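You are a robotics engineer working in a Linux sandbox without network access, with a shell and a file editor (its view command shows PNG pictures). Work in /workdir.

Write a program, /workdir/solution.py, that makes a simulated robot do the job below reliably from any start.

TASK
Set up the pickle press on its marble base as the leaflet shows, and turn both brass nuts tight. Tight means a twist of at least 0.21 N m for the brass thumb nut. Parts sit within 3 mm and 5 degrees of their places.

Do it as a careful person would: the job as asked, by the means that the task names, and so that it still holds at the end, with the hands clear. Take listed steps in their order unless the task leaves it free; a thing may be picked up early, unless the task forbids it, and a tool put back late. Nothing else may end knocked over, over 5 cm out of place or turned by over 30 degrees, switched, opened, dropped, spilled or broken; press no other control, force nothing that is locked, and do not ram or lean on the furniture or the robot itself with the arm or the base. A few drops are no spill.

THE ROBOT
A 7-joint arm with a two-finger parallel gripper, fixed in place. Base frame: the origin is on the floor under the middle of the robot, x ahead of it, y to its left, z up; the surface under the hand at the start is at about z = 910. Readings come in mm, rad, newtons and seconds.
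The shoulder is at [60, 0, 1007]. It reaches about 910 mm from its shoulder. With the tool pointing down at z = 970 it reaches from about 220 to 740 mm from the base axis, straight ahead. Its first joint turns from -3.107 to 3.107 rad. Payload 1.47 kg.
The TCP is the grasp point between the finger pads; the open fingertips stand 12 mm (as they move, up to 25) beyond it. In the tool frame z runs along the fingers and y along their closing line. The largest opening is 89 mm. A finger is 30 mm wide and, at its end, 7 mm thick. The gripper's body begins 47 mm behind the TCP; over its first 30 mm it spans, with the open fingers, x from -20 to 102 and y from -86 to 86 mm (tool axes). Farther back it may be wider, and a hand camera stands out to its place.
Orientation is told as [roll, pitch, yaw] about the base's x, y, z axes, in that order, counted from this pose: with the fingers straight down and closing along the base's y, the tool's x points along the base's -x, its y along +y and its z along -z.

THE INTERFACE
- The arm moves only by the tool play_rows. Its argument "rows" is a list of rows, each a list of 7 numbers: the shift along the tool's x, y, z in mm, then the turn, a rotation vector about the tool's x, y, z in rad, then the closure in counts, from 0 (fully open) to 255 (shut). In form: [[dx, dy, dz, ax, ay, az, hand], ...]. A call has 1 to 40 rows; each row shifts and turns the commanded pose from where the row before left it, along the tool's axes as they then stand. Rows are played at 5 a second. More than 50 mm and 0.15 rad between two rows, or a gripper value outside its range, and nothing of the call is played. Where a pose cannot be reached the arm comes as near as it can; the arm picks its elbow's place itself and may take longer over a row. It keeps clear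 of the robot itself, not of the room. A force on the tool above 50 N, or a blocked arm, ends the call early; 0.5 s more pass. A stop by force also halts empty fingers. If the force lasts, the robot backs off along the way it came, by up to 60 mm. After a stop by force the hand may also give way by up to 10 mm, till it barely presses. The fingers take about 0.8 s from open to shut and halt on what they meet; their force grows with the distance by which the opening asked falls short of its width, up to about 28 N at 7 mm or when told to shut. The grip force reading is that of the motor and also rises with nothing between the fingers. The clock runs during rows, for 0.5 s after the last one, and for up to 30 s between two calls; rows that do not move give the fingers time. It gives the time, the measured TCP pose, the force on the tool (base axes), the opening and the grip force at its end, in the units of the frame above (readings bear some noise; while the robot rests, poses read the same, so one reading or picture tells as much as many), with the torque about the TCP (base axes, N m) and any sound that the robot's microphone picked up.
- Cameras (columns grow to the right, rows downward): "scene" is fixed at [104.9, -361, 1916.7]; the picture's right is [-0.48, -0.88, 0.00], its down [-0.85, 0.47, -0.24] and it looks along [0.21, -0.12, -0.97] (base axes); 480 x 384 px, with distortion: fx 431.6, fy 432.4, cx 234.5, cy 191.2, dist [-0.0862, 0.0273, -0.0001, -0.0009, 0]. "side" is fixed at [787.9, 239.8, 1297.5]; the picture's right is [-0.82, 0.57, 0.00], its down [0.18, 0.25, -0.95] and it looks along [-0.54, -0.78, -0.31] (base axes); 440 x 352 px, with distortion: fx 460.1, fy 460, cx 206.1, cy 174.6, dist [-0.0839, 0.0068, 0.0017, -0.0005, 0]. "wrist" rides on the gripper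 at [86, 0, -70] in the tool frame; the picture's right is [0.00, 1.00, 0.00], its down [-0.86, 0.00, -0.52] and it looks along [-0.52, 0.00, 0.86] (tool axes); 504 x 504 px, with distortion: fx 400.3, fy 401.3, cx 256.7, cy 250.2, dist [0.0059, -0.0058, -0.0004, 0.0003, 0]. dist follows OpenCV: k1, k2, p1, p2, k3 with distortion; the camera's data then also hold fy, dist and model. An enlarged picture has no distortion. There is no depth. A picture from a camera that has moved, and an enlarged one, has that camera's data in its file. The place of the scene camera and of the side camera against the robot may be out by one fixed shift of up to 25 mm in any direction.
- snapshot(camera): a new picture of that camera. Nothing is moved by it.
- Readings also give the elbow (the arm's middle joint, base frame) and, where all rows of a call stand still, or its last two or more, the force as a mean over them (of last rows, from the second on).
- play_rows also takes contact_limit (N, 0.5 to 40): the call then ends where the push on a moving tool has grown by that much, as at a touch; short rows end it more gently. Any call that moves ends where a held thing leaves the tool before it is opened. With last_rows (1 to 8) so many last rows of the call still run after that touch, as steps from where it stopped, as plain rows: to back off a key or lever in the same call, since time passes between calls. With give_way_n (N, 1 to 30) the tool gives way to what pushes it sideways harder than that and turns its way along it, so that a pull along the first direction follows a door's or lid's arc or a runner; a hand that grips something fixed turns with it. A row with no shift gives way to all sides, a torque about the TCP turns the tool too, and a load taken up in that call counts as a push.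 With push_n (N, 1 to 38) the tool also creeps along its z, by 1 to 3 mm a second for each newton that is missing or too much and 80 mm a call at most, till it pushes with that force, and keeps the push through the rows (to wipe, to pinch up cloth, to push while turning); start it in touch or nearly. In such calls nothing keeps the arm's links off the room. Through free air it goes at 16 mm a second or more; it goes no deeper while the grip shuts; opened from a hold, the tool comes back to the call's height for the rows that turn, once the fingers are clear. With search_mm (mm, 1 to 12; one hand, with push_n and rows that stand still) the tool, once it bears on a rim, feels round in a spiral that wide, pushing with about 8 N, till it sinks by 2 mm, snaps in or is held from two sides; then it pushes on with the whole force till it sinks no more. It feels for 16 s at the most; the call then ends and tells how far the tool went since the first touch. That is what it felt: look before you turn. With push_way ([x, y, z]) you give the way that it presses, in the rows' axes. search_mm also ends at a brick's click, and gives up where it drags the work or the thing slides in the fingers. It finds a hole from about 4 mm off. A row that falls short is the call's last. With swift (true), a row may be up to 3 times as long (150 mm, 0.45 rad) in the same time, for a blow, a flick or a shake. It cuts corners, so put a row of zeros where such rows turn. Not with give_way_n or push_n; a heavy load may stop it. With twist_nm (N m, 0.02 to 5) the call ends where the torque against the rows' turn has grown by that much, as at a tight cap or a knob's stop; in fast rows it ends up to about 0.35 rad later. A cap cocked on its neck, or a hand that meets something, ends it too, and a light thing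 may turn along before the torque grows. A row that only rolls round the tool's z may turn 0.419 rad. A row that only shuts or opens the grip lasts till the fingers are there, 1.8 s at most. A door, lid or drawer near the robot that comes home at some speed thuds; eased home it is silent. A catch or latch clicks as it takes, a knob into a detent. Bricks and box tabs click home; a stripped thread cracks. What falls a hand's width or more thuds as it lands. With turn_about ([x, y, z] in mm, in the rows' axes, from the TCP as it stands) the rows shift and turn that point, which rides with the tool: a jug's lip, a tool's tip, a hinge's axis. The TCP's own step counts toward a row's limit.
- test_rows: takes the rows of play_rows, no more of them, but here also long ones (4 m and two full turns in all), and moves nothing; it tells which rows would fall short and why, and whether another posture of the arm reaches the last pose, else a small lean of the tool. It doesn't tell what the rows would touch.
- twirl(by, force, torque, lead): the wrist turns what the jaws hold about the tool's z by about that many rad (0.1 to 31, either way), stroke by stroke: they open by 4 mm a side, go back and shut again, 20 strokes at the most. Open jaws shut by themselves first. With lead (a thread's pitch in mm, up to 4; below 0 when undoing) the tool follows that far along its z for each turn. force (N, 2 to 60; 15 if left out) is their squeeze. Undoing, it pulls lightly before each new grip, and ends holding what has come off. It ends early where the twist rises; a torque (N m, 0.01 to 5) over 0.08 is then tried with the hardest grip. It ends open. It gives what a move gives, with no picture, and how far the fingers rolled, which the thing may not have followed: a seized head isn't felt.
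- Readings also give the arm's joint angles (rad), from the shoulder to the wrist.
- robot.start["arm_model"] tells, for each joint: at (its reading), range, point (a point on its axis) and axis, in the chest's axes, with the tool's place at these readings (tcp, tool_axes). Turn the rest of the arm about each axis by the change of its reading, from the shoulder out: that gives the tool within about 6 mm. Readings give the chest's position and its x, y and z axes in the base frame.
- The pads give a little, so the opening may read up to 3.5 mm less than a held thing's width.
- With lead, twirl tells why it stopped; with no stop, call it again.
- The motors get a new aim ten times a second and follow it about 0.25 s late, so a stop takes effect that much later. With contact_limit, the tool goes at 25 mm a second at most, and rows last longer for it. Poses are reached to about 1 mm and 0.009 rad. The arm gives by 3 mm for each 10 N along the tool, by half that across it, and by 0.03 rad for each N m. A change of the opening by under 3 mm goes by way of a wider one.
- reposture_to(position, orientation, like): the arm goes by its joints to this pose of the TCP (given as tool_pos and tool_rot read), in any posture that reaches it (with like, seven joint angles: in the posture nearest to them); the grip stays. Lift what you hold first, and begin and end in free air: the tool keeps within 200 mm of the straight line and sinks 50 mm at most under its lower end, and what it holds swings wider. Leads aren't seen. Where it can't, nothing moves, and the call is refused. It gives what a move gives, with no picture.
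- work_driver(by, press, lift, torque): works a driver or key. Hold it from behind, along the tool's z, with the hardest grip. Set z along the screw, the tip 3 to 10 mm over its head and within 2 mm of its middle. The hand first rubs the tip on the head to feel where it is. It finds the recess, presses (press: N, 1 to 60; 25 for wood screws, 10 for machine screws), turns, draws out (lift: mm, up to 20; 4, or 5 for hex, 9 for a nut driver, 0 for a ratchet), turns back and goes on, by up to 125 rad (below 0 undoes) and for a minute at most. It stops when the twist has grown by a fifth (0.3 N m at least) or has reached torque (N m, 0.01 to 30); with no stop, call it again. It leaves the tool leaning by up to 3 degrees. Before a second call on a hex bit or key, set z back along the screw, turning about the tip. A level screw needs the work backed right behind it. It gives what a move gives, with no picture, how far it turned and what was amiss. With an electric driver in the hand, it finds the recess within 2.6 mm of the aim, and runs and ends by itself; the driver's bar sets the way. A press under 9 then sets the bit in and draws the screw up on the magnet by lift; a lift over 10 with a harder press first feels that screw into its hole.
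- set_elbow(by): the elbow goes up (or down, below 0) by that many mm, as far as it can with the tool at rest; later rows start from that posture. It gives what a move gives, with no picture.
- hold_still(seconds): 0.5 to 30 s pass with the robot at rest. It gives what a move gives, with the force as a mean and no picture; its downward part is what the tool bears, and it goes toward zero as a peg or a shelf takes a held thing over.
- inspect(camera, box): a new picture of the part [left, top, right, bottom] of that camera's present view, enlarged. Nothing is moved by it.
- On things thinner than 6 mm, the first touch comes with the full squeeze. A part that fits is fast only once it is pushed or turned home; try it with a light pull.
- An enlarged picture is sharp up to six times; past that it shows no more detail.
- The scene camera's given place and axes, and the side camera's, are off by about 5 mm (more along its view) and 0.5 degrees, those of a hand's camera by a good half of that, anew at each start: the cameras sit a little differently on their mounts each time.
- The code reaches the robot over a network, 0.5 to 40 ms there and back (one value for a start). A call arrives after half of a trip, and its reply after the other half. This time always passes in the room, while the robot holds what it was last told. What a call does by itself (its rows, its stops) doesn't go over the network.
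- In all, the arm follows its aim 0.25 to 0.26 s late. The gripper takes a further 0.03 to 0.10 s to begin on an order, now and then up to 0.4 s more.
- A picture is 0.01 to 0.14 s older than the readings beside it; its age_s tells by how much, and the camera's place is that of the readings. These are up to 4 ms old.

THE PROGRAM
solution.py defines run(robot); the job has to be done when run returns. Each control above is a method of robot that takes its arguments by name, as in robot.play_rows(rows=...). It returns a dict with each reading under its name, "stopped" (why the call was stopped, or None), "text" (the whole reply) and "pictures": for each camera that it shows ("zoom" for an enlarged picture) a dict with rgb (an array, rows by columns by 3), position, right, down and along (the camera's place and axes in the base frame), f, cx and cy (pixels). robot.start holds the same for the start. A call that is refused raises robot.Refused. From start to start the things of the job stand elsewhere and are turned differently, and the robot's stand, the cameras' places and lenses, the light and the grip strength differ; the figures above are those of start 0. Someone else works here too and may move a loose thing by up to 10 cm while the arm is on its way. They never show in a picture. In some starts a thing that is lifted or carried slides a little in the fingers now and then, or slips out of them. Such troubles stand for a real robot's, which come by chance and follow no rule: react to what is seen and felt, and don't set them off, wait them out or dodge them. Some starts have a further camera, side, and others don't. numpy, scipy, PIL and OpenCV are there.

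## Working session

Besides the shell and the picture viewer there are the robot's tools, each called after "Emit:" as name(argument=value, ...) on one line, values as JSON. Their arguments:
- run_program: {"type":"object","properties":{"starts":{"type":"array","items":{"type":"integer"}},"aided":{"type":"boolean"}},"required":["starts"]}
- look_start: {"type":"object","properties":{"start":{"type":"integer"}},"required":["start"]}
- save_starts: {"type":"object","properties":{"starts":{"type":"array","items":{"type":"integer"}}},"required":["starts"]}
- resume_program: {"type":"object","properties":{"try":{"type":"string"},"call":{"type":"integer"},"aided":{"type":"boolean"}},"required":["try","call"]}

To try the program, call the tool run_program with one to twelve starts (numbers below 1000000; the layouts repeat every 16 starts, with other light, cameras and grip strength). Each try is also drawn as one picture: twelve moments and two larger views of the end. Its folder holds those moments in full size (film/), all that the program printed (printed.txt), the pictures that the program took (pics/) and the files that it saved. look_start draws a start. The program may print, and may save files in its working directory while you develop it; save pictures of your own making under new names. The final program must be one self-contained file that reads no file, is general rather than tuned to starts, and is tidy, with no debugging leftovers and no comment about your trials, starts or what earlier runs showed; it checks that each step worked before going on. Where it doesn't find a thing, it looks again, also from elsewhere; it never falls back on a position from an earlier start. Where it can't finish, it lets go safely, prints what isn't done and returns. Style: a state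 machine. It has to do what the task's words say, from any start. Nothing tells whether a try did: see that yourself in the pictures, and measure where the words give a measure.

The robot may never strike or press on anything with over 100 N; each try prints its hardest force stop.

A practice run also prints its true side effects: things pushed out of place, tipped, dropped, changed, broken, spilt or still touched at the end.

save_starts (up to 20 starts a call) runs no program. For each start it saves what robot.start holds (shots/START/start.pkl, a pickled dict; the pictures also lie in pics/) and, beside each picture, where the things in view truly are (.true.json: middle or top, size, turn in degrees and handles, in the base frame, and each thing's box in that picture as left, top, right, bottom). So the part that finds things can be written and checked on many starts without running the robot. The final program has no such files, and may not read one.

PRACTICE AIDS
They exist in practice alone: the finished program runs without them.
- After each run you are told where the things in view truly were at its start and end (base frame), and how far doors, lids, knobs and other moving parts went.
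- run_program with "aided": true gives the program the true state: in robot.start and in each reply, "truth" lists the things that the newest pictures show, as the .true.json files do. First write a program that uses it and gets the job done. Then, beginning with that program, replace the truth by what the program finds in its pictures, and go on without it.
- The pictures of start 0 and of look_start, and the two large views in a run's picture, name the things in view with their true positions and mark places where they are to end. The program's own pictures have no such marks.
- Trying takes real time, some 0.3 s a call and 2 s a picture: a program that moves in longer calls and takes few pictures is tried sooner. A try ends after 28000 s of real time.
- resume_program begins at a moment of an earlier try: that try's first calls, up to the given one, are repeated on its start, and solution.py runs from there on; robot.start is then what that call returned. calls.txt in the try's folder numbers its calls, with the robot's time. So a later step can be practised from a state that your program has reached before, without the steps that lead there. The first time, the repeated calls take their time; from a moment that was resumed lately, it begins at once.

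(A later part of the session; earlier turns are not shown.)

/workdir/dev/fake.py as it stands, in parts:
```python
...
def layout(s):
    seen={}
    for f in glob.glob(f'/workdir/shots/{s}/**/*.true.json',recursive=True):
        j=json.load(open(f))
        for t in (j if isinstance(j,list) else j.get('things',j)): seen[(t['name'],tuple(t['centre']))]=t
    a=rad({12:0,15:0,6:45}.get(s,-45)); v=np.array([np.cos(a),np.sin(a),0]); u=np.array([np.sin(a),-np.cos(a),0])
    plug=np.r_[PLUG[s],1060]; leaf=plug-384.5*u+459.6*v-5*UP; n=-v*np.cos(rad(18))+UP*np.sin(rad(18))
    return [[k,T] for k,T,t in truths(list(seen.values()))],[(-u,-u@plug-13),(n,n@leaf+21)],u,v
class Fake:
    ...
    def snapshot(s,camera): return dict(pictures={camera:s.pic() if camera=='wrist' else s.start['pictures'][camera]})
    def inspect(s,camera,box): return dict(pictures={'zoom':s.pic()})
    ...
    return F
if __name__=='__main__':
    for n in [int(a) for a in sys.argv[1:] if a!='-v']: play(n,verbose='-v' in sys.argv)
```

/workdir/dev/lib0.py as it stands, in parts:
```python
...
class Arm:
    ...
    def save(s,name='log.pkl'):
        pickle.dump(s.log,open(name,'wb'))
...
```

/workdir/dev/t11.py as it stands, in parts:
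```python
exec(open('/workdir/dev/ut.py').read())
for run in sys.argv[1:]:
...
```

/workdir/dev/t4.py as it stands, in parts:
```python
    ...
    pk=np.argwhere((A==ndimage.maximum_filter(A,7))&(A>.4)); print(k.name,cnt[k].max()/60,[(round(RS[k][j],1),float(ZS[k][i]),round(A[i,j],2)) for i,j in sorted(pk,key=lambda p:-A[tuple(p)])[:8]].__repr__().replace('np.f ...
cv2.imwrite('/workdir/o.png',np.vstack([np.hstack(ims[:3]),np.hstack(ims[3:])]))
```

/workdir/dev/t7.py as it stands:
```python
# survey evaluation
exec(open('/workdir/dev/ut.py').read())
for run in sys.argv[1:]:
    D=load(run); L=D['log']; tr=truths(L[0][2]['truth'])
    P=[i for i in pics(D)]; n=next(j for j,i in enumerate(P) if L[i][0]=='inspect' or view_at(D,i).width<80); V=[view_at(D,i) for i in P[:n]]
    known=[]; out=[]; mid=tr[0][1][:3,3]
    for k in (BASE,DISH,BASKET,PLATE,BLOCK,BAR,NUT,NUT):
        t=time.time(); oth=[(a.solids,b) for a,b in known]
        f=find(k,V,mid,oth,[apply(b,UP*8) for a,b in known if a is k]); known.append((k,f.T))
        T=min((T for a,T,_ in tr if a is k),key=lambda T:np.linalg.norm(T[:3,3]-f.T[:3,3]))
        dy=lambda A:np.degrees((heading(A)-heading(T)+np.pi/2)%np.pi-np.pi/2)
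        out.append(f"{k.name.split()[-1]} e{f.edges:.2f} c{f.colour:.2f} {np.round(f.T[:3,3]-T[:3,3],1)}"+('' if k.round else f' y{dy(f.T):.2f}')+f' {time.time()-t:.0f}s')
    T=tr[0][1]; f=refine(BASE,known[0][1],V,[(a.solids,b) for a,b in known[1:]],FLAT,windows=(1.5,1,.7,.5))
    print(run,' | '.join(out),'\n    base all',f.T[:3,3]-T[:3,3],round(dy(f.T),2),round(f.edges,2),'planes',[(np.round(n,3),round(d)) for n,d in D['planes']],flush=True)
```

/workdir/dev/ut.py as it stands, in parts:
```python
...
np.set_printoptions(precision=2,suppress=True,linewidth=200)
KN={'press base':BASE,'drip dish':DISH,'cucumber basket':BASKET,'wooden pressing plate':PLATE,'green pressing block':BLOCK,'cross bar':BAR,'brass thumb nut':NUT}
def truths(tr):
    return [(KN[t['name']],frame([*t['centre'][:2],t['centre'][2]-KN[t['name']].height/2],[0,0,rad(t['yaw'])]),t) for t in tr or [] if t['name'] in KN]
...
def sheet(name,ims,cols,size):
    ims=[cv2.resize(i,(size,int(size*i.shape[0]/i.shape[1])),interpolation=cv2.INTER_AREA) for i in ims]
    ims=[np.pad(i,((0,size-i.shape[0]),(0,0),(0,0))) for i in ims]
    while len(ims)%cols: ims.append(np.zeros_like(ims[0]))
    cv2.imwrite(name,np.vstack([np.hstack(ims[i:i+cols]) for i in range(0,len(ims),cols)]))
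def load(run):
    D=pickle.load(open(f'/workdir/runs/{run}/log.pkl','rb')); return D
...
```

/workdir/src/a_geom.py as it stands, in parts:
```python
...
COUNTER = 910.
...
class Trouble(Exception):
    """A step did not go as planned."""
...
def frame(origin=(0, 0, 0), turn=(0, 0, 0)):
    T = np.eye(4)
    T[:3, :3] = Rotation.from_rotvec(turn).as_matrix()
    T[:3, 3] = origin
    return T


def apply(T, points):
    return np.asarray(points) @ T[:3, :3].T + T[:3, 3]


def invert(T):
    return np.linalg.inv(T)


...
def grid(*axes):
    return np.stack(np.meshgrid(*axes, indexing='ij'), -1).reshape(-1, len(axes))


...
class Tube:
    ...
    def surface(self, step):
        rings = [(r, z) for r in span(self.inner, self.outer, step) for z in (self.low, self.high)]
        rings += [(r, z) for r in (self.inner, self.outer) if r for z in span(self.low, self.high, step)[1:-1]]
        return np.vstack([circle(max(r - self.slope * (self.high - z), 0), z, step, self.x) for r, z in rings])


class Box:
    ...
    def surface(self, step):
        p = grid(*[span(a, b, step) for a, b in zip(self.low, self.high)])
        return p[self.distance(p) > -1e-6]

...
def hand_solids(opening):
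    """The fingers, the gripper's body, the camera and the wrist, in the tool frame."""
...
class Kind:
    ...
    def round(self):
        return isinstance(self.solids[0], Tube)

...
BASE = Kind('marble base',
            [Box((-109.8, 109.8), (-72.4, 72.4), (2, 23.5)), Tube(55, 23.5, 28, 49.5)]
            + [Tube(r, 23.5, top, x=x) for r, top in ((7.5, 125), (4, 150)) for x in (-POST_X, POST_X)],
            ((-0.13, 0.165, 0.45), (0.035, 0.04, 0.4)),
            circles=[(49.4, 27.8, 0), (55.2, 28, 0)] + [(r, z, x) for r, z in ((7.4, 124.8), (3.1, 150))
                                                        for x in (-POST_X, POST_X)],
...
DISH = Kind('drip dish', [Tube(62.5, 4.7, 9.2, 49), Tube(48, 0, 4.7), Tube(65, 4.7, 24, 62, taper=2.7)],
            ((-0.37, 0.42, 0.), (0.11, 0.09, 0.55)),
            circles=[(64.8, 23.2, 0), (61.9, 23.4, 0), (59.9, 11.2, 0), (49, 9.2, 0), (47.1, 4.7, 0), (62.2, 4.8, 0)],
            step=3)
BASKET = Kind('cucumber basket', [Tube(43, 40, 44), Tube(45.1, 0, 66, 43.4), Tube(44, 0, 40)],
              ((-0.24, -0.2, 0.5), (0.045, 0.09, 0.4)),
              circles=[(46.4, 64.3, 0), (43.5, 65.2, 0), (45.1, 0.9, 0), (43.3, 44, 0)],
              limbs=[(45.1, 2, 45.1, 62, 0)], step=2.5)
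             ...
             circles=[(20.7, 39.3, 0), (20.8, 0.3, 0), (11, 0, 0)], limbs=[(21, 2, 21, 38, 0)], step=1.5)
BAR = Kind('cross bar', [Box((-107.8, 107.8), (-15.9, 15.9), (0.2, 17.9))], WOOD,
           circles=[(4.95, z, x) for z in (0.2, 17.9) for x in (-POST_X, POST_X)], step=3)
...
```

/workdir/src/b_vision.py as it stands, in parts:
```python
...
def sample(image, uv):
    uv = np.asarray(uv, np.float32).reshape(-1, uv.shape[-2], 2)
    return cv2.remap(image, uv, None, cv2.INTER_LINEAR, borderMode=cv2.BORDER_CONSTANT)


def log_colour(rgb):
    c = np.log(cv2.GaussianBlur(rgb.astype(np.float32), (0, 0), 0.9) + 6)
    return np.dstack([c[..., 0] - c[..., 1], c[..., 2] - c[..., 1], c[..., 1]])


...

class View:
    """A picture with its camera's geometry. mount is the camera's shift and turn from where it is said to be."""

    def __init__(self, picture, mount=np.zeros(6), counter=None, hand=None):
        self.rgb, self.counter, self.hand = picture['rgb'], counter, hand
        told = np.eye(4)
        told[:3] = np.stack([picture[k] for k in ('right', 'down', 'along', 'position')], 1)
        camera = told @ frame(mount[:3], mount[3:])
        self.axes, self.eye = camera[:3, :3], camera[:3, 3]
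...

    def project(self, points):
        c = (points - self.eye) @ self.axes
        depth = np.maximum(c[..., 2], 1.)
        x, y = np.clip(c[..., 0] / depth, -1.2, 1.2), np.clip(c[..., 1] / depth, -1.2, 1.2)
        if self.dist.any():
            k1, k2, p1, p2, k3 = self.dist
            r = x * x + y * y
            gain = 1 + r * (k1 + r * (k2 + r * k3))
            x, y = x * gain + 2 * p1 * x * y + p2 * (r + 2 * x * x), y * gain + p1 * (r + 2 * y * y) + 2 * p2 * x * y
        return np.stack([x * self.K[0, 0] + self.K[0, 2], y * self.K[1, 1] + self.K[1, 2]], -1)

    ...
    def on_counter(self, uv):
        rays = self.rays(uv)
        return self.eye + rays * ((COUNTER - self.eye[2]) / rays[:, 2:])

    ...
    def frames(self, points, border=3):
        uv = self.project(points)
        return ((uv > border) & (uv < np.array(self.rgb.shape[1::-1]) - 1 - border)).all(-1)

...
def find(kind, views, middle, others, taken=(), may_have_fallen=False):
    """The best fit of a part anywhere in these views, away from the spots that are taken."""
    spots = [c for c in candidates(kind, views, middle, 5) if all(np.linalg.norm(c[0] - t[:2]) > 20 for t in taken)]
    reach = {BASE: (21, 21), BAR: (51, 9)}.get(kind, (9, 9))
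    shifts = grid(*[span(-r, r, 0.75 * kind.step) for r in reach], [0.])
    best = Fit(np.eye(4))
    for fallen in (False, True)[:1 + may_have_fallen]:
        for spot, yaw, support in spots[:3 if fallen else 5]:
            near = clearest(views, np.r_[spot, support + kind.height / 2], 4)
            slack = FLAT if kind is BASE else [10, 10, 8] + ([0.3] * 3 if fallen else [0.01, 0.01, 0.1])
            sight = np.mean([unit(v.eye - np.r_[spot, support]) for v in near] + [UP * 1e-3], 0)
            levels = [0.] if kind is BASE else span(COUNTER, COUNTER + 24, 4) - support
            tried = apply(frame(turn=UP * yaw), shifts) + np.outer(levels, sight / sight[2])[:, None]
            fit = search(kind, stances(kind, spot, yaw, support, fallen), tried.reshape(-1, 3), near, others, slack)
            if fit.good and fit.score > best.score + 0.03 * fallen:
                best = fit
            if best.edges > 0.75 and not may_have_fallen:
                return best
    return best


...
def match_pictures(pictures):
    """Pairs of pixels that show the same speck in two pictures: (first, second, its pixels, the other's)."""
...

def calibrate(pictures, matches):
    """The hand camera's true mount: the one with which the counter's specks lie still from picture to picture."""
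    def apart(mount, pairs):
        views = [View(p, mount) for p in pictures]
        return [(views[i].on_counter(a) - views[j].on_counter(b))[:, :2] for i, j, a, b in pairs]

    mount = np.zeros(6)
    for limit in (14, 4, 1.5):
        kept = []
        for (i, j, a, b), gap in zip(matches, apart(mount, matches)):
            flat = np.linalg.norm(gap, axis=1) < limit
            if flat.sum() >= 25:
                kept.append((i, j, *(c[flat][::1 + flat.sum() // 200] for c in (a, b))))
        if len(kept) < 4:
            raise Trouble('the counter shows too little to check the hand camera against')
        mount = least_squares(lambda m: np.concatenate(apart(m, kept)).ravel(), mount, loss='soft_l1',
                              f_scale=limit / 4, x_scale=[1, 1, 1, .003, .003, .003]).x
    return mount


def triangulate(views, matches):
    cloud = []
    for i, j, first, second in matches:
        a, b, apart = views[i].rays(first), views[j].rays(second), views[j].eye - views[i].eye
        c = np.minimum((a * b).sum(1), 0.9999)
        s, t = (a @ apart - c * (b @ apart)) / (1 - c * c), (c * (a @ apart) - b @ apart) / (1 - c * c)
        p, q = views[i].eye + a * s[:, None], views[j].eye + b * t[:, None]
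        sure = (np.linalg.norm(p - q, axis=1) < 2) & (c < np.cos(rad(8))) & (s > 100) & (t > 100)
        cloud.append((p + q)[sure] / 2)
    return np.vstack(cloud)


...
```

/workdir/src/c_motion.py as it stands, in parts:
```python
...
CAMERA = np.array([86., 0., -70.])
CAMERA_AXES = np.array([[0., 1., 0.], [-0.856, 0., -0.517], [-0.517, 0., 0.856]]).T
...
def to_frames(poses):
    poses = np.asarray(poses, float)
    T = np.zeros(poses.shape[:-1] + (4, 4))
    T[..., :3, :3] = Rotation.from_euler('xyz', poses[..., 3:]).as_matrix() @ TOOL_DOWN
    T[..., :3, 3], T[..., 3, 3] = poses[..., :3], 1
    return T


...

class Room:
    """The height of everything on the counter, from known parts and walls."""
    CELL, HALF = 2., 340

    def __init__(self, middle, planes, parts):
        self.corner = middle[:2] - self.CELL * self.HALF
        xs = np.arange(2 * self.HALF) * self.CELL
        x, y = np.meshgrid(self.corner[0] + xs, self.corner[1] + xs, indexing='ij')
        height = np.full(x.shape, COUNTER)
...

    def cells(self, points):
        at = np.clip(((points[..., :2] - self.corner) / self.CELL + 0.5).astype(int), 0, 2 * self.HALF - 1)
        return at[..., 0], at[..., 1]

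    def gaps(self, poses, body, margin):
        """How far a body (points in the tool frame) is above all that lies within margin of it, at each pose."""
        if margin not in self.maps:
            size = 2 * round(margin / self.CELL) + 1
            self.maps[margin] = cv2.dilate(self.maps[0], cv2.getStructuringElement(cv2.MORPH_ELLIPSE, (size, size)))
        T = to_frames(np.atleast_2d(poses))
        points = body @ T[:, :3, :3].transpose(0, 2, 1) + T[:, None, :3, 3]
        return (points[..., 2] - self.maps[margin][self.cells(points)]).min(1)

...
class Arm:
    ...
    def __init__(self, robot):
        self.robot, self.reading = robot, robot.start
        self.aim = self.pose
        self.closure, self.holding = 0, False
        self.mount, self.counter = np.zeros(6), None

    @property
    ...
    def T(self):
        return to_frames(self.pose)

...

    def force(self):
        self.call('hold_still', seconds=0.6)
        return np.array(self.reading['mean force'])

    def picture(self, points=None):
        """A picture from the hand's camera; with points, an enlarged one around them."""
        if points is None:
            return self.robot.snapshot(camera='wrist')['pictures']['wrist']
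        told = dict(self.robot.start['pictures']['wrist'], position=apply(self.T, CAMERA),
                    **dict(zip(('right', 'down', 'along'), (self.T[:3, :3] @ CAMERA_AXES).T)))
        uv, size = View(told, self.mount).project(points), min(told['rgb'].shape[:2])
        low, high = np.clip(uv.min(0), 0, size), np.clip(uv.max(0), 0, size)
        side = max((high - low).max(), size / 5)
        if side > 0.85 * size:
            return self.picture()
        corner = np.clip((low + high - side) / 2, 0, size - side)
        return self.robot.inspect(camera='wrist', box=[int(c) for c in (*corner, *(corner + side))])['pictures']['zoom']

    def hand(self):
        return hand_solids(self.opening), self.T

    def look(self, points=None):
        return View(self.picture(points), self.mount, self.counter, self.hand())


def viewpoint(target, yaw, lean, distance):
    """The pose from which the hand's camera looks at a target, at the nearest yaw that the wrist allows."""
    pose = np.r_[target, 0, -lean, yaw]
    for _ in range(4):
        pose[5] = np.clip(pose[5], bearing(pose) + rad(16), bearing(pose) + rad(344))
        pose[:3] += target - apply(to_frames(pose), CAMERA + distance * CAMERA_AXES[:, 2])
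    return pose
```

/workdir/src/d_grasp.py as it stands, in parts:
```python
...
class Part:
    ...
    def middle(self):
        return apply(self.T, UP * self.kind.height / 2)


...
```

```bash
cd /workdir && ls shots/6 shots/6/pics; cat > dev/t12.py <<'EOF'
exec(open('/workdir/dev/fake.py').read().split("if __name__")[0])
for s in range(16):
    things,planes,u,v=layout(s); seen={}
    for f in glob.glob(f'/workdir/shots/{s}/**/*.true.json',recursive=True):
        j=json.load(open(f))
        for t in (j if isinstance(j,list) else j.get('things',j)): seen[(t['name'],tuple(t['centre']))]=t
    print(s,' '.join(f"{t['name'].replace('press base','base').split()[-2 if 'board' in t['name'] else -1][:5]}{'B' if 'board' in t['name'] else ''}({np.dot(t['centre'],u):.0f},{np.dot(t['centre'],v):.0f},{t['centre'][2]:.0f}"+(f";{t['size'][:2]},{t['yaw']:.0f}" if 'board' in t['name'] else f";{t['yaw']:.0f}" if t['name'] in('cross bar','press base') else '')+')' for t in seen.values()))
im=cv2.imread(glob.glob('/workdir/shots/6/**/*scene.png',recursive=True)[0]); cv2.imwrite('/workdir/o.png',cv2.resize(im,None,fx=2,fy=2,interpolation=cv2.INTER_CUBIC))
EOF
python dev/t12.py
```

```text
shots/6:
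pics
start.pkl

shots/6/pics:
000_scene.json
000_scene.png
000_scene.true.json
000_side.json
000_side.png
000_side.true.json
000_wrist.json
000_wrist.png
000_wrist.true.json
0 base(80,630,985;-135) dish(-173,653,934) baske(-132,532,955) plate(290,683,940) block(291,598,942) bar(384,612,939;-48) nut(255,537,930) nut(317,533,930) dishB(-152,599,916;[170.0, 220.0],-143)
1 base(80,630,985;-135) dish(-158,682,934) baske(-127,536,955) plate(276,682,940) block(322,590,942) bar(375,618,939;-44) nut(265,561,930) nut(314,535,930) plug(435,360,1060)
2 base(49,549,985;139) dish(-158,682,934) baske(-109,533,955) plate(265,687,940) block(272,602,942) bar(365,624,939;-44) nut(163,569,918) nut(319,551,930) plug(435,360,1060)
3 base(80,630,985;-135) dish(-158,682,934) baske(-100,567,955) plate(255,696,940) block(260,611,942) bar(353,630,939;-45) nut(228,548,930) nut(289,537,930) dishB(-130,629,916;[170.0, 220.0],-135) cucum(-514,610,934)
4 base(80,630,985;-135) dish(-158,682,934) baske(-120,541,955) plate(272,689,940) block(281,605,942) bar(372,628,939;-42) nut(252,540,930) nut(318,530,930) plug(435,360,1060)
5 base(30,580,985;-135) dish(-208,632,934) baske(-224,482,955) plate(205,646,940) block(243,557,942) bar(303,580,939;-45) nut(189,483,930) nut(240,499,930) plug(385,310,1060) barB(240,581,920;[170.0, 220.0],-135) dishB(-180,580,916;[170.0, 220.0],-135) leafl(0,769,1055)
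6 base(82,587,985;54) dish(-182,674,934) baske(-185,535,955) plate(251,670,940) block(260,585,942) bar(394,593,919;46) nut(315,592,930) nut(323,534,930) dishB(-149,624,916;[170.0, 220.0],-40)
7 base(39,521,985;130) dish(-223,602,934) baske(-157,491,955) plate(216,635,940) block(217,551,942) bar(311,564,939;-48) nut(182,489,930) nut(244,486,930) plug(385,310,1060) dishB(-191,552,916;[170.0, 220.0],-132) barB(248,568,920;[170.0, 220.0],-138) leafl(0,769,1055)
8 base(80,630,985;-135) dish(-158,682,934) baske(-178,532,955) plate(255,696,940) block(289,607,942) bar(353,630,939;-45) nut(230,581,930) nut(283,533,930) dishB(-130,629,916;[170.0, 220.0],-135)Traceback (most recent call last):
  File "/workdir/dev/t12.py", line 7, in <module>
    print(s,' '.join(f"{t['name'].replace('press base','base').split()[-2 if 'board' in t['name'] else -1][:5]}{'B' if 'board' in t['name'] else ''}({np.dot(t['centre'],u):.0f},{np.dot(t['centre'],v):.0f},{t['centre'][2]:.0f}"+(f";{t['size'][:2]},{t['yaw']:.0f}" if 'board' in t['name'] else f";{t['yaw']:.0f}" if t['name'] in('cross bar','press base') else '')+')' for t in seen.values()))
            ~~~~~~~~^^^^^^^^^^^^^^^^^^^^^^^^^^^^^^^^^^^^^^^^^^^^^^^^^^^^^^^^^^^^^^^^^^^^^^^^^^^^^^^^^^^^^^^^^^^^^^^^^^^^^^^^^^^^^^^^^^^^^^^^^^^^^^^^^^^^^^^^^^^^^^^^^^^^^^^^^^^^^^^^^^^^^^^^^^^^^^^^^^^^^^^^^^^^^^^^^^^^^^^^^^^^^^^^^^^^^^^^^^^^^^^^^^^^^^^^^^^^^^^^^^^^^^^^^^^^^^^^^^^^^^^^^^^^^^^^^^^^^^^^^^^^^^^^^^^^^^^^^^^^^^^^^^^^^^^^^^^^^^^^^^^^^^^^^^^^^^^^^^^^^^^^^^^^^^^^^^^^^^^^^^^^^^^^^
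  File "/workdir/dev/t12.py", line 7, in <genexpr>
    print(s,' '.join(f"{t['name'].replace('press base','base').split()[-2 if 'board' in t['name'] else -1][:5]}{'B' if 'board' in t['name'] else ''}({np.dot(t['centre'],u):.0f},{np.dot(t['centre'],v):.0f},{t['centre'][2]:.0f}"+(f";{t['size'][:2]},{t['yaw']:.0f}" if 'board' in t['name'] else f";{t['yaw']:.0f}" if t['name'] in('cross bar','press base') else '')+')' for t in seen.values()))
                                                                                                                                                                                                                                        ~^^^^^^^^
KeyError: 'size'
```

```bash
cd /workdir && python -c "
import cv2
im=cv2.imread('shots/6/pics/000_scene.png'); cv2.imwrite('o.png',cv2.resize(im,None,fx=2,fy=2,interpolation=cv2.INTER_CUBIC))"; cat runs/011_start6/printed.txt | head -20; ls runs/011_start6/pics | head -30
```

```text
move [ 362.6  261.6 1200. ] err [-1.7 -1.5 -2.1] [0. 0. 0.] q [1.045, -0.187, -0.279, 1.56, -0.052, 1.759, -2.381] F [-0.6, -0.7, 0.3] w 88.8 None []
move [ 492.9   77.4 1150. ] err [-0.1 -1.  -0.7] [0.002 0.001 0.002] q [0.799, -0.112, -0.574, 1.618, -0.059, 1.618, -2.656] F [0.6, 0.2, -0.4] w 88.8 None []
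move [ 542.4  126.9 1150. ] err [ 1.5  0.1 -1.3] [0.001 0.002 0.002] q [0.766, 0.15, -0.579, 1.363, 0.084, 1.655, -2.335] F [-0.1, -0.9, -0.1] w 88.8 None []
move [ 464.7  162.2 1150. ] err [ 0.9 -0.8  0.2] [ 0.004 -0.002  0.001] q [0.878, -0.119, -0.456, 1.63, -0.051, 1.614, -2.286] F [-0.3, -0.3, -0.4] w 88.8 None []
{'name': 'blender plug', 'centre': [562.0, -53.0, 1060.0], 'size': [23.0, 22.0, 17.0], 'yaw': -135.0, 'tilt': 90, 'foot_top_z': [1049.0, 1071.0]}
{'name': 'bar board', 'centre': [632.0, 224.0, 920.0], 'size': [170.0, 220.0, 20.0], 'yaw': -43.0, 'tilt': 0, 'foot_top_z': [910.0, 930.0]}
{'name': 'blender cord', 'centre': [765.0, 153.0, 925.0], 'corners': [[1020.0, 407.0, 925.0], [1016.0, 420.0, 927.0], [561.0, -54.0, 986.0], [561.0, -54.0, 986.0]], 'top_z': 1040.0}
{'name': 'bowl cupboard drawer', 'centre': [484.0, 237.0, 786.0], 'handles': [[310.0, 63.0, 803.0]], 'moves': 'slides', 'axis': [-0.71, -0.71, 0.0], 'now': 0.0, 'shut_open': [0.0, 475.0]}
{'name': 'pickle press leaflet', 'centre': [615.0, 544.0, 1055.0], 'size': [420.0, 136.0, 290.0], 'yaw': -45.0, 'tilt': 0, 'foot_top_z': [910.0, 1200.0]}
{'name': 'wine glass', 'centre': [860.0, 410.0, 1032.0], 'size': [81.0, 79.0, 245.0], 'yaw': -45.0, 'tilt': 0, 'foot_top_z': [910.0, 1155.0], 'handles': [[860.0, 410.0, 979.0]]}
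000_scene.json
000_scene.png
000_side.json
000_side.png
000_wrist.json
000_wrist.png
004_wrist.json
004_wrist.png
008_wrist.json
008_wrist.png
011_wrist.json
011_wrist.png
```

View /workdir/o.png

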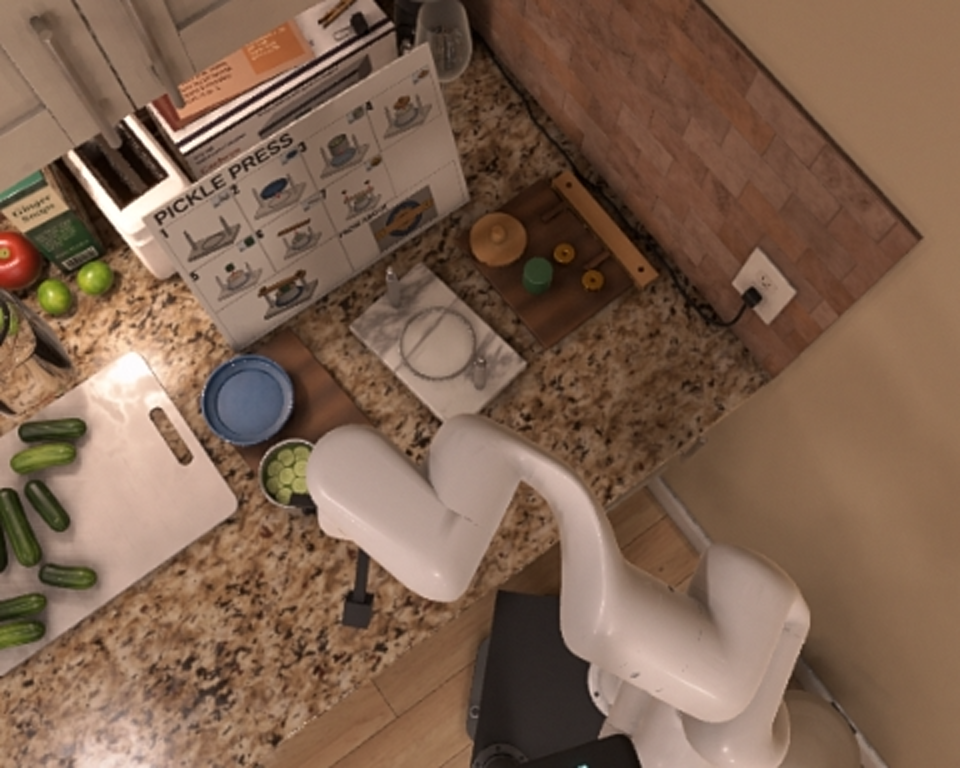

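```bash
cd /workdir && cp -r src src_v1 && python - <<'EOF'
import re
p='src/b_vision.py'; s=open(p).read()
old=s[s.index('class View:'):s.index('    def project(self, points):')]
new='''def told_frame(picture):
    """The frame of a camera as its picture's data give it."""
    camera = np.eye(4)
    camera[:3] = np.stack([picture[k] for k in ('right', 'down', 'along', 'position')], 1)
    return camera


class View:
    """A picture with its camera's geometry, the counter's colour in it, and the hand (solids, frame) that it shows."""

    def __init__(self, picture, camera, counter=None, hand=None):
        self.rgb, self.counter, self.hand = picture['rgb'], counter, hand
        self.axes, self.eye = camera[:3, :3], camera[:3, 3]
        self.K = np.array([[picture['f'], 0, picture['cx']], [0, picture.get('fy', picture['f']), picture['cy']],
                           [0, 0, 1]], float)
        self.dist = np.array(picture.get('dist', np.zeros(5)), float)
        self.cache = {}

'''
s=s.replace(old,new)
old=s[s.index('def calibrate('):s.index('def triangulate(')]
new='''def calibrate(shots, matches, mount):
    """The camera's true frame in the tool frame: with it the counter's specks lie still from picture to picture."""
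    def apart(change, pairs):
        views = [View(picture, T @ mount @ frame(change[:3], change[3:])) for picture, (_, T) in shots]
        return [(views[i].on_counter(a) - views[j].on_counter(b))[:, :2] for i, j, a, b in pairs]

    change = np.zeros(6)
    for limit in (14, 4, 1.5):
        kept = []
        for (i, j, a, b), gap in zip(matches, apart(change, matches)):
            flat = np.linalg.norm(gap, axis=1) < limit
            if flat.sum() >= 25:
                kept.append((i, j, *(c[flat][::1 + flat.sum() // 200] for c in (a, b))))
        if len(kept) < 4:
            raise Trouble('the counter shows too little to check the hand camera against')
        change = least_squares(lambda c: np.concatenate(apart(c, kept)).ravel(), change, loss='soft_l1',
                               f_scale=limit / 4, x_scale=[1, 1, 1, .003, .003, .003]).x
    return mount @ frame(change[:3], change[3:])


def bare_counter(views, cells):
    """Which of these cells at the counter's height show the same specks from two sides, so that nothing covers them."""
    def local(image):
        return cv2.GaussianBlur(image, (0, 0), 2.5)

    patterns = []
    for view in views:
        plan = sample(cv2.GaussianBlur(log_colour(view.rgb)[..., 2], (0, 0), 0.7), view.project(cells))
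        detail = (plan - local(plan)) * ndimage.binary_erosion(view.frames(cells), iterations=5)
        patterns.append(detail / np.sqrt(local(detail ** 2) + 0.0002))
    agreement = np.max([local(a * patterns[j]) for i, a in enumerate(patterns) for j in range(i)
                        if np.linalg.norm(views[i].eye - views[j].eye) > 90], 0)
    return ndimage.binary_opening(ndimage.binary_closing(agreement > 0.6, iterations=2), iterations=5)


'''
s=s.replace(old,new)
s=s.replace("reach = {BASE: (21, 21), BAR: (51, 9)}.get(kind, (9, 9))","reach = {BASE: (21, 21), BAR: (51, 9), DISH: (15, 15), BASKET: (20, 20)}.get(kind, (9, 9))")
open(p,'w').write(s)
p='dev/ut.py'; s=open(p).read()
old=s[s.index('def load(run)'):]
new='''MOUNT0=np.eye(4); MOUNT0[:3,:3]=CAMERA_AXES; MOUNT0[:3,3]=CAMERA
def hand_at(D,i):
    L=D['log']; j=i
    while not isinstance(L[j][2],dict) or 'tool_pos' not in L[j][2]: j-=1
    q=L[j][2]; return q['width'],to_frames(np.r_[q['tool_pos'],q['tool_rot']])
def survey_ids(D):
    P=pics(D); return P[:next((j for j,i in enumerate(P) if D['log'][i][0]=='inspect' or hand_at(D,i)[0]<80),len(P))]
def load(run):
    D=pickle.load(open(f'/workdir/runs/{run}/log.pkl','rb'))
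    if np.shape(D['mount'])!=(4,4):
        f=f'/workdir/runs/{run}/mount.npy'
        if not os.path.exists(f):
            shots=[(D['log'][i][2]['pictures']['wrist'],(None,hand_at(D,i)[1])) for i in survey_ids(D)]
            np.save(f,calibrate(shots,match_pictures([p for p,_ in shots]),MOUNT0))
        D['mount']=np.load(f)
    return D
def view_at(D,i,mount=None):
    r=D['log'][i][2]; p=next(iter(r['pictures'].values())); w,T=hand_at(D,i)
    v=View(p,T@(D['mount'] if mount is None else mount),D['counter'],(hand_solids(float(np.clip(w,0,88.9))),T))
    v.truth=truths(r.get('truth')); v.T=T; v.width=w; v.picture=p
    return v
def pics(D): return [i for i,(n,k,r) in enumerate(D['log']) if n in('snapshot','inspect')]
'''
s=s.replace(old,new); open(p,'w').write(s)
EOF
cat > dev/t13.py <<'EOF'
exec(open('/workdir/dev/ut.py').read())
ims=[]
for run in sys.argv[1:]:
    D=load(run); V=[view_at(D,i) for i in survey_ids(D)]; mid=truths(D['log'][0][2]['truth'])[0][1][:3,3]
    xs=np.arange(-460,460,2.); cells=grid(mid[0]+xs,mid[1]+xs,[COUNTER]).reshape(len(xs),len(xs),3)
    t=time.time(); b=bare_counter(V,cells); print(time.time()-t,len(V))
    o=np.array([np.where(v.frames(cells)[...,None],sample(v.rgb,v.project(cells)),np.nan) for v in V]); o=np.nan_to_num(np.nanmedian(o,0))[...,::-1].astype(np.uint8).copy()
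    o[b,1]=o[b,1]//2+127; ims.append(o[::-1,::-1].copy())
sheet('/workdir/o.png',ims,2,460)
EOF
python dev/t13.py 019_start16 019_start18 019_start21 019_start28 2>&1 | grep -v Warn
```

```text
  o=np.array([np.where(v.frames(cells)[...,None],sample(v.rgb,v.project(cells)),np.nan) for v in V]); o=np.nan_to_num(np.nanmedian(o,0))[...,::-1].astype(np.uint8).copy()
0.8605434894561768 8
0.5808210372924805 8
0.628551721572876 8
0.43102121353149414 8
```

View /workdir/o.png

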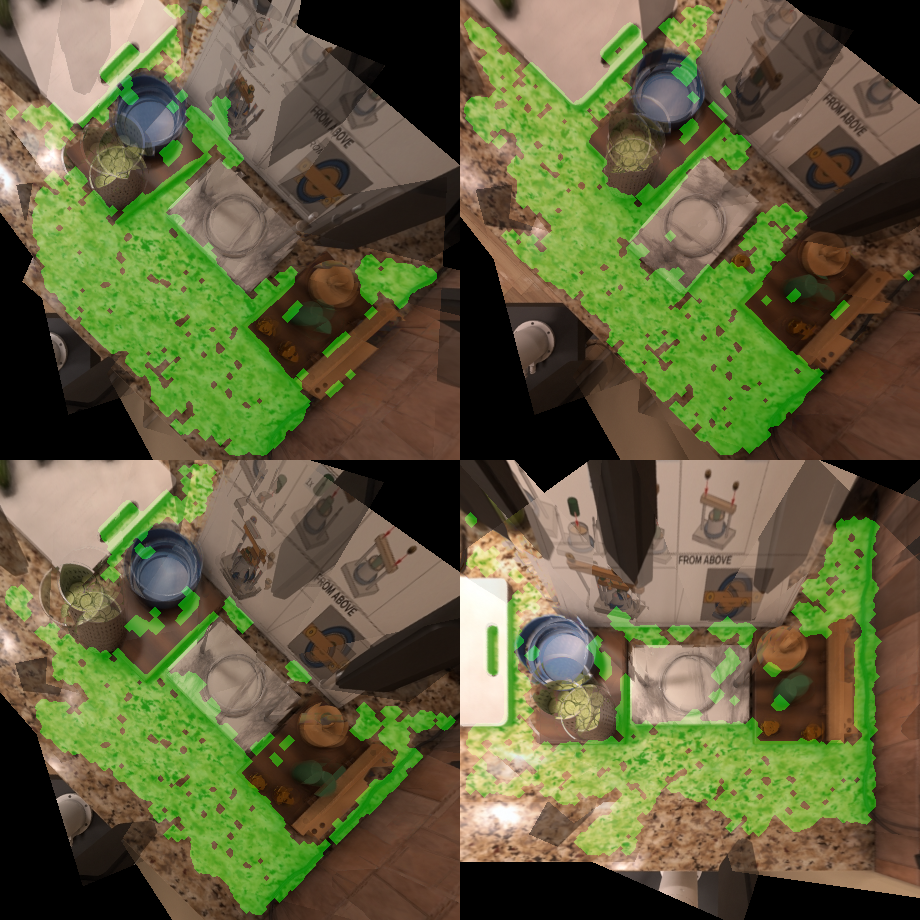

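```bash
cd /workdir && python - <<'EOF'
exec(open('/workdir/dev/ut.py').read())
D=load('019_start16')
tw=[(i,k,r) for i,(n,k,r) in enumerate(D['log']) if n=='twirl']
for i,k,r in tw[:3]:
    print(i,k,[x for x in r if x not in('text','pictures')]); print('   ',r['stopped']); 
print(tw[-1][2]['text'])
EOF
grep -A22 "== set_down thumb" runs/019_start16/trace.txt | head -34 | cut -c1-200; tail -30 runs/019_start16/printed.txt | cut -c1-250
```

```text
221 {'by': 31, 'force': 15, 'torque': 0.32, 'lead': 1.25} ['stopped', 'time_s', 'tool_pos', 'tool_rot', 'wrist_force', 'mean force', 'wrist_torque', 'width', 'gripper_force', 'joint angles', 'elbow', 'chest position', 'chest axes', 'fingers rolled', 'strokes', 'truth']
    None
222 {'by': 31, 'force': 15, 'torque': 0.32, 'lead': 1.25} ['stopped', 'time_s', 'tool_pos', 'tool_rot', 'wrist_force', 'mean force', 'wrist_torque', 'width', 'gripper_force', 'joint angles', 'elbow', 'chest position', 'chest axes', 'fingers rolled', 'strokes', 'truth']
    None
223 {'by': 31, 'force': 15, 'torque': 0.32, 'lead': 1.25} ['stopped', 'time_s', 'tool_pos', 'tool_rot', 'wrist_force', 'mean force', 'wrist_torque', 'width', 'gripper_force', 'joint angles', 'elbow', 'chest position', 'chest axes', 'fingers rolled', 'strokes', 'truth']
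    the twist at the wrist rose to the torque asked for
time_s: 580.6
tool_pos: [449.5, -442.0, 1078.2]
tool_rot: [-0.004, -0.019, 1.458]
wrist_force: [0.4, -0.1, -0.3]
mean force: [-0.05, 0.12, 0.12]
wrist_torque: [-0.01, 0.02, 0.01]
width: 44.4
gripper_force: 0.0
joint angles: [-0.6, 0.468, -0.386, 1.124, 0.187, 1.592, 0.737]
elbow: [195.3, -112.6, 1249.6]
chest position: [-0.1, -0.1, 1007.0]
chest axes: [[1.0, 0.0, 0.0], [0.0, 1.0, 0.0], [0.0, 0.0, 1.0]]
fingers rolled: 14.573
strokes: 7
stopped: the twist at the wrist rose to the torque asked for
211 279.8 == set_down thumb nut
211 279.8 == measure_in_hand thumb nut
212 279.8    oracle thumb nut [ 320. -545. 1088.] yaw -135.2 tilt 0.0 ERR [0. 0. 0.] (yaw -135 tilt 0) moved [-0.  -0.1 -0.1]
212 279.8   in hand [ 0.1 -0.  26.3] [ 0.    -0.002 -1.   ]
213 279.8    oracle marble base [ 389. -502.  985.] yaw -135.0 tilt 0.0 ERR [0. 0. 0.] (yaw -135 tilt 0) moved [0. 0. 0.]
214 281.8     play_ 7 {'contact_limit': 3.0} [328.9, -562.5, 1092.9] [ 0  0 45] F [0.1, 0.6, -0.9] T [0.01, 0.0, -0.01] w 30.1   
215 282.5     play_ 1 {'contact_limit': 3.0} [328.1, -562.4, 1089.6] [ 0  0 45] F [0.5, 0.8, 0.5] T [0.0, -0.01, -0.01] w 30.1   
216 283.3     repos   [328.0, -562.5, 1089.2] [ 0  0 45] F [0.5, -0.8, 0.2] T [0.0, -0.03, 0.02] w 30.1   
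217 284.6     play_ 4 {'contact_limit': 3.0} [328.4, -562.4, 1085.3] [ 0  0 45] F [0.4, -0.4, -0.4] T [-0.03, -0.06, 0.03] w 30.1  stopped in row 4: the force on the tool changed by as much as was ask
217 284.6 == measure_in_hand thumb nut
218 284.6    oracle thumb nut [ 328. -563. 1067.] yaw -135.2 tilt 0.0 ERR [0. 0. 0.] (yaw -135 tilt 0) moved [-0.4 -0.5  0. ]
218 284.6   in hand [ 0.8 -0.1 26.3] [-0.002 -0.002 -1.   ]
218 284.6 == screw thumb nut
219 285.8     play_ 3 {'contact_limit': 3.0} [328.4, -562.4, 1085.3] [ 0  0 45] F [-0.3, 0.3, -0.1] T [0.02, -0.02, 0.01] w 30.1  stopped in row 3: the force on the tool changed by as much as was aske
220 286.7     play_ 1 {'contact_limit': 3.0} [328.4, -562.4, 1085.3] [ 0  0 45] F [0.28, 1.4, 0.42] T [0.01, -0.03, 0.01] w 30.1  stopped in row 1: the force on the tool changed by as much as was aske
221 347.6     twirl  {'by': 31, 'force': 15, 'torque': 0.32, 'lead': 1.25} [328.1, -562.8, 1081.6] [  0  -1 -46] F [0.02, 0.17, -0.18] T [-0.01, 0.0, 0.02] w 45.0 17.279  
222 407.2     twirl  {'by': 31, 'force': 15, 'torque': 0.32, 'lead': 1.25} [328.6, -562.8, 1079.5] [ -1  -1 -57] F [-0.45, 0.09, -0.02] T [0.02, 0.03, 0.04] w 45.2 15.882  
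223 426.9     twirl  {'by': 31, 'force': 15, 'torque': 0.32, 'lead': 1.25} [328.4, -563.1, 1079.4] [  0   1 118] F [0.03, -0.04, -0.01] T [-0.01, 0.01, 0.01] w 44.2 0.017 the twist at the wrist rose t
224 428.4     play_ 5  [324.4, -555.0, 1099.5] [  0   1 118] F [0.4, -0.1, -0.3] T [0.0, 0.02, 0.04] w 44.2   
224 428.4 == check_placed thumb nut
225 428.4    oracle thumb nut [ 328. -563. 1061.] yaw -135.0 tilt 0.0 ERR [0. 0. 0.] (yaw 133 tilt 0) moved [-0.2 -0.2  0. ]
226 428.4    oracle marble base [ 389. -502.  985.] yaw -135.0 tilt 0.0 ERR [0. 0. 0.] (yaw -135 tilt 0) moved [0. 0. 0.]
226 428.4 == approach thumb nut
--
238 446.4 == set_down thumb nut
238 446.4 == measure_in_hand thumb nut
239 446.4    oracle thumb nut [ 450. -441. 1088.] yaw -135.0 tilt 0.0 ERR [0. 0. 0.] (yaw -135 tilt 1) moved [-0.2 -0.   0.8]
239 446.4   in hand [-0.   0.2 25.4] [-0.003 -0.    -1.   ]
240 446.4    oracle marble base [ 389. -502.  985.] yaw -135.0 tilt 0.0 ERR [0. 0. 0.] (yaw -135 tilt 0) moved [0. 0. 0.]
241 447.2     play_ 1 {'contact_limit': 3.0} [450.3, -441.8, 1105.3] [  0   0 120] F [-0.3, 0.7, 0.1] T [-0.02, 0.0, -0.01] w 29.1   
242 448.8     play_ 5 {'contact_limit': 3.0} [450.5, -441.4, 1088.0] [  0   0 120] F [0.7, 0.0, -1.2] T [-0.01, -0.01, 0.0] w 29.1   
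243 449.5     repos   [450.2, -441.3, 1088.0] [  0   0 120] F [-0.5, 0.9, -0.3] T [0.02, 0.02, 0.01] w 29.1   
244 450.7     play_ 4 {'contact_limit': 3.0} [449.8, -441.3, 1085.1] [  0   0 120] F [0.5, 0.1, 0.8] T [-0.01, 0.02, -0.01] w 29.1  stopped in row 3: the force on the tool changed by as much as was as
244 450.7 == measure_in_hand thumb nut
cross bar: it does not go into its place
The press is set up and both nuts are tight.
```

```bash
cd /workdir && python - <<'EOF'
def sub(p,pairs):
    s=open(p).read()
    for a,b in pairs:
        if isinstance(a,tuple):
            i=s.index(a[0]); j=s.index(a[1],i); s=s[:i]+b+s[j:]
        else:
            assert s.count(a)==1,(a,s.count(a)); s=s.replace(a,b)
    open(p,'w').write(s)
open('dev/ed.py','w').write('''def sub(p,pairs):
    s=open(p).read()
    for a,b in pairs:
        if isinstance(a,tuple):
            assert s.count(a[0])==1,(a[0],s.count(a[0]))
            i=s.index(a[0]); j=s.index(a[1],i) if a[1] else len(s); s=s[:i]+b+s[j:]
        else:
            assert s.count(a)==1,(a,s.count(a)); s=s.replace(a,b)
    open(p,'w').write(s)
''')
sub('src/b_vision.py',[
("    return ndimage.binary_opening(ndimage.binary_closing(agreement > 0.6, iterations=2), iterations=5)\n",
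 "    bare = ndimage.binary_opening(cv2.GaussianBlur(agreement, (0, 0), 3) > 0.6, iterations=8)\n    return ndimage.binary_erosion(ndimage.binary_fill_holes(bare) & ndimage.binary_closing(bare, iterations=6), iterations=3)\n")])
sub('src/c_motion.py',[
(("class Room:","    def cells(self, points):"),'''CELL, CELLS = 2., 680


def map_cells(middle):
    """The centres of the cells into which the counter around middle is divided."""
    xs = CELL * (np.arange(CELLS) - CELLS // 2)
    return grid(middle[0] + xs, middle[1] + xs, [COUNTER]).reshape(CELLS, CELLS, 3)


class Room:
    """The height of everything on the counter, from known parts and walls, and where the counter is bare."""

    def __init__(self, middle, planes, bare, parts):
        cells = map_cells(middle)
        self.corner, height = cells[0, 0, :2], cells[..., 2].copy()
        for normal, offset in planes:
            height = np.maximum(height, np.minimum((offset - cells[..., :2] @ normal[:2]) / max(normal[2], 1e-3), 2000))
        for part in parts:
            points = apply(part.T, part.kind.surface(2))
            np.maximum.at(height, self.cells(points), points[:, 2])
        self.maps, self.bare = {0: np.float32(height)}, bare & (height == COUNTER)

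    def covered(self, points):
        """The share of these points that are lower than a board's top where the counter is not known to be bare."""
        low = points[points[:, 2] < COUNTER + 14]
        return 1 - self.bare[self.cells(low)].mean() if len(low) else 0.

'''),
("at = np.clip(((points[..., :2] - self.corner) / self.CELL + 0.5).astype(int), 0, 2 * self.HALF - 1)","at = np.clip(((points[..., :2] - self.corner) / CELL + 0.5).astype(int), 0, CELLS - 1)"),
("round(margin / self.CELL)","round(margin / CELL)"),
("        self.mount, self.counter = np.zeros(6), None\n","        self.mount = invert(self.T) @ told_frame(robot.start['pictures']['wrist'])    # the camera in the tool frame\n        self.counter = None                                                           # the counter's colour in it\n"),
(("    def force(self):","def viewpoint("),'''    def picture(self, points=None):
        """A picture from the hand's camera; with points, an enlarged one around them."""
        if points is not None:
            whole = View(self.robot.start['pictures']['wrist'], self.T @ self.mount)
            uv, size = whole.project(points), min(whole.rgb.shape[:2])
            low, high = np.clip(uv.min(0), 0, size), np.clip(uv.max(0), 0, size)
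            side = max((high - low).max(), size / 5)
            if side < 0.85 * size:
                corner = np.clip((low + high - side) / 2, 0, size - side)
                box = [int(c) for c in (*corner, *(corner + side))]
                return self.robot.inspect(camera='wrist', box=box)['pictures']['zoom']
        return self.robot.snapshot(camera='wrist')['pictures']['wrist']

    def shot(self, points=None):
        """A picture, and the hand (solids, frame) as it was then."""
        return self.picture(points), (hand_solids(self.opening), self.T)

    def view(self, shot):
        picture, hand = shot
        return View(picture, hand[1] @ self.mount, self.counter, hand)

    def look(self, points=None):
        return self.view(self.shot(points))


'''),
])
EOF
python dev/t13.py 019_start16 019_start18 019_start21 019_start28 2>&1 | grep -v -i Warn | tail -4; python dev/t7.py 019_start16 019_start18 019_start21 019_start28 018_start0 018_start1 018_start2 018_start3
```

```text
0.6690142154693604 8
0.46772170066833496 8
0.42910099029541016 8
0.46329379081726074 8
019_start16 base e0.79 c0.85 [ 0.   0.2 -0. ] y0.13 2s | dish e0.82 c0.71 [ 0.3 -0.4 -0.2] 3s | basket e0.89 c0.85 [-0.5  0.1  0.9] 3s | plate e0.89 c0.85 [-0.5  0.3  0.6] 2s | block e0.96 c0.85 [ 0.2 -0.1  0.4] 2s | bar e0.94 c0.94 [-0.5  0.5  0.1] y-0.28 5s | nut e0.92 c0.94 [ 0.4  0.6 -0.4] 2s | nut e0.91 c0.92 [ 0.1  0.6 -0.3] 2s 
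    base all [-0.07  0.21 -0.14] -0.05 0.77 planes [(array([-0.67,  0.67,  0.33]), -403), (array([0.71, 0.71, 0.  ]), -448)]
019_start18 base e0.77 c0.89 [ 0.2 -0.4 -0. ] y-0.29 3s | dish e0.85 c0.72 [ 1.  -0.6 -0.7] 3s | basket e0.88 c0.83 [-0.1  0.3  0.8] 4s | plate e0.81 c0.80 [ 0.4 -0.3  0.4] 2s | block e0.95 c0.84 [ 0.4 -0.7 -0. ] 3s | bar e0.94 c0.95 [-0.2  0.2  0. ] y0.55 5s | nut e0.89 c0.84 [ 0.6  0.4 -1. ] 2s | nut e0.90 c0.90 [ 0.7  0.6 -0.2] 2s 
    base all [ 0.21 -0.46 -0.08] -0.33 0.74 planes [(array([ 0.71,  0.7 , -0.  ]), -443)]
019_start21 base e0.80 c0.86 [ 0.5 -0.5 -0. ] y0.19 3s | dish e0.89 c0.73 [0.2 0.7 0.3] 3s | basket e0.89 c0.82 [-0.3 -0.2  1.2] 2s | plate e0.89 c0.90 [ 0.6 -0.3 -0.1] 2s | block e0.94 c0.84 [ 0.4 -0.2  0. ] 2s | bar e0.95 c0.93 [ 0.2 -0.9 -0.1] y0.21 5s | nut e0.92 c0.93 [-0.1  0.  -0.6] 2s | nut e0.90 c0.92 [ 0.3 -0.2 -0.6] 2s 
    base all [ 0.25 -0.36 -0.17] 0.07 0.79 planes [(array([0.71, 0.7 , 0.  ]), -398), (array([-0.67,  0.68,  0.3 ]), -393)]
019_start28 base e0.78 c0.87 [-0.1  0.  -0. ] y-0.01 3s | dish e0.78 c0.70 [-0.4  0.3 -0.5] 3s | basket e0.88 c0.88 [-0.7 -0.2  0.7] 2s | plate e0.84 c0.85 [-0.4  0.4  0.1] 2s | block e0.96 c0.86 [-0.2  0.2 -0. ] 2s | bar e0.93 c0.96 [-0.6  0.4 -0.4] y0.05 6s | nut e0.91 c0.91 [-0.5  0.4 -0.9] 2s | nut e0.91 c0.94 [-0.5  0.4 -0.9] 2s 
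    base all [-0.25  0.12 -0.15] -0.02 0.76 planes [(array([0., 1., 0.]), -399), (array([-0.94,  0.  ,  0.33]), -311)]
018_start0 base e0.79 c0.88 [-0.7  0.2 -0. ] y-0.27 2s | dish e0.83 c0.72 [ 0.7 -0.9 -0. ] 2s | basket e0.88 c0.85 [-0.1 -0.6  0.9] 3s | plate e0.90 c0.83 [-0.3 -0.3  0.5] 2s | block e0.96 c0.84 [ 0.3 -0.5  0.3] 2s | bar e0.94 c0.93 [-0.3 -0.   0.5] y-0.26 5s | nut e0.94 c0.94 [ 0.5  0.5 -0.3] 2s | nut e0.92 c0.92 [0.4 0.4 0.2] 2s 
    base all [-0.08 -0.11 -0.15] -0.05 0.77 planes [(array([0.71, 0.7 , 0.  ]), -448), (array([-0.68,  0.67,  0.3 ]), -432)]
018_start1 base e0.78 c0.88 [-0.2  0.5 -0. ] y-0.32 2s | dish e0.85 c0.75 [ 0.5 -0.4 -0.3] 3s | basket e0.90 c0.87 [-0.2 -0.1  0.8] 3s | plate e0.89 c0.88 [ 0.3 -0.5  0.4] 1s | block e0.94 c0.85 [ 0.3 -1.1 -0.5] 2s | bar e0.93 c0.94 [-0.5 -1.2 -1. ] y0.42 5s | nut e0.87 c0.91 [ 0.1  0.1 -0.6] 2s | nut e0.91 c0.91 [ 0.5  0.2 -0.6] 2s 
    base all [ 0.16  0.22 -0.12] -0.04 0.76 planes [(array([0.71, 0.71, 0.  ]), -448), (array([-0.68,  0.65,  0.34]), -402)]
018_start2 base e0.80 c0.92 [ 0.4 -0.7 -0. ] y-0.37 3s | dish e0.83 c0.73 [ 1.7 -0.7 -0.8] 3s | basket e0.85 c0.83 [0.1 0.4 0.7] 3s | plate e0.88 c0.81 [ 0.2 -0.5  0.3] 3s | block e0.96 c0.86 [ 0.  -1.1 -0.5] 2s | bar e0.93 c0.96 [-0.7 -0.2 -0.2] y0.61 5s | nut e0.89 c0.85 [ 0.4  0.2 -1.4] 3s | nut e0.86 c0.91 [0.4 0.6 0. ] 2s 
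    base all [ 0.33 -0.51 -0.07] -0.44 0.75 planes [(array([ 0.71,  0.7 , -0.  ]), -448), (array([-0.62,  0.72,  0.3 ]), -427)]
018_start3 base e0.79 c0.88 [ 0.6 -0.5 -0. ] y0.30 3s | dish e0.66 c0.72 [ 8.8 -2.8 -4.2] 7s | basket e0.89 c0.86 [-0.6 -0.2  1.2] 5s | plate e0.90 c0.84 [ 0.3 -0.5  0.6] 3s | block e0.96 c0.85 [ 0.5 -0.1  0.4] 3s | bar e0.94 c0.96 [0.1 0.3 0.5] y0.05 6s | nut e0.91 c0.94 [ 0.5  0.7 -0.4] 3s | nut e0.93 c0.94 [ 0.7  0.4 -0.3] 2s 
    base all [ 0.22 -0.18 -0.17] 0.02 0.78 planes [(array([-0.68,  0.66,  0.31]), -427)]
```

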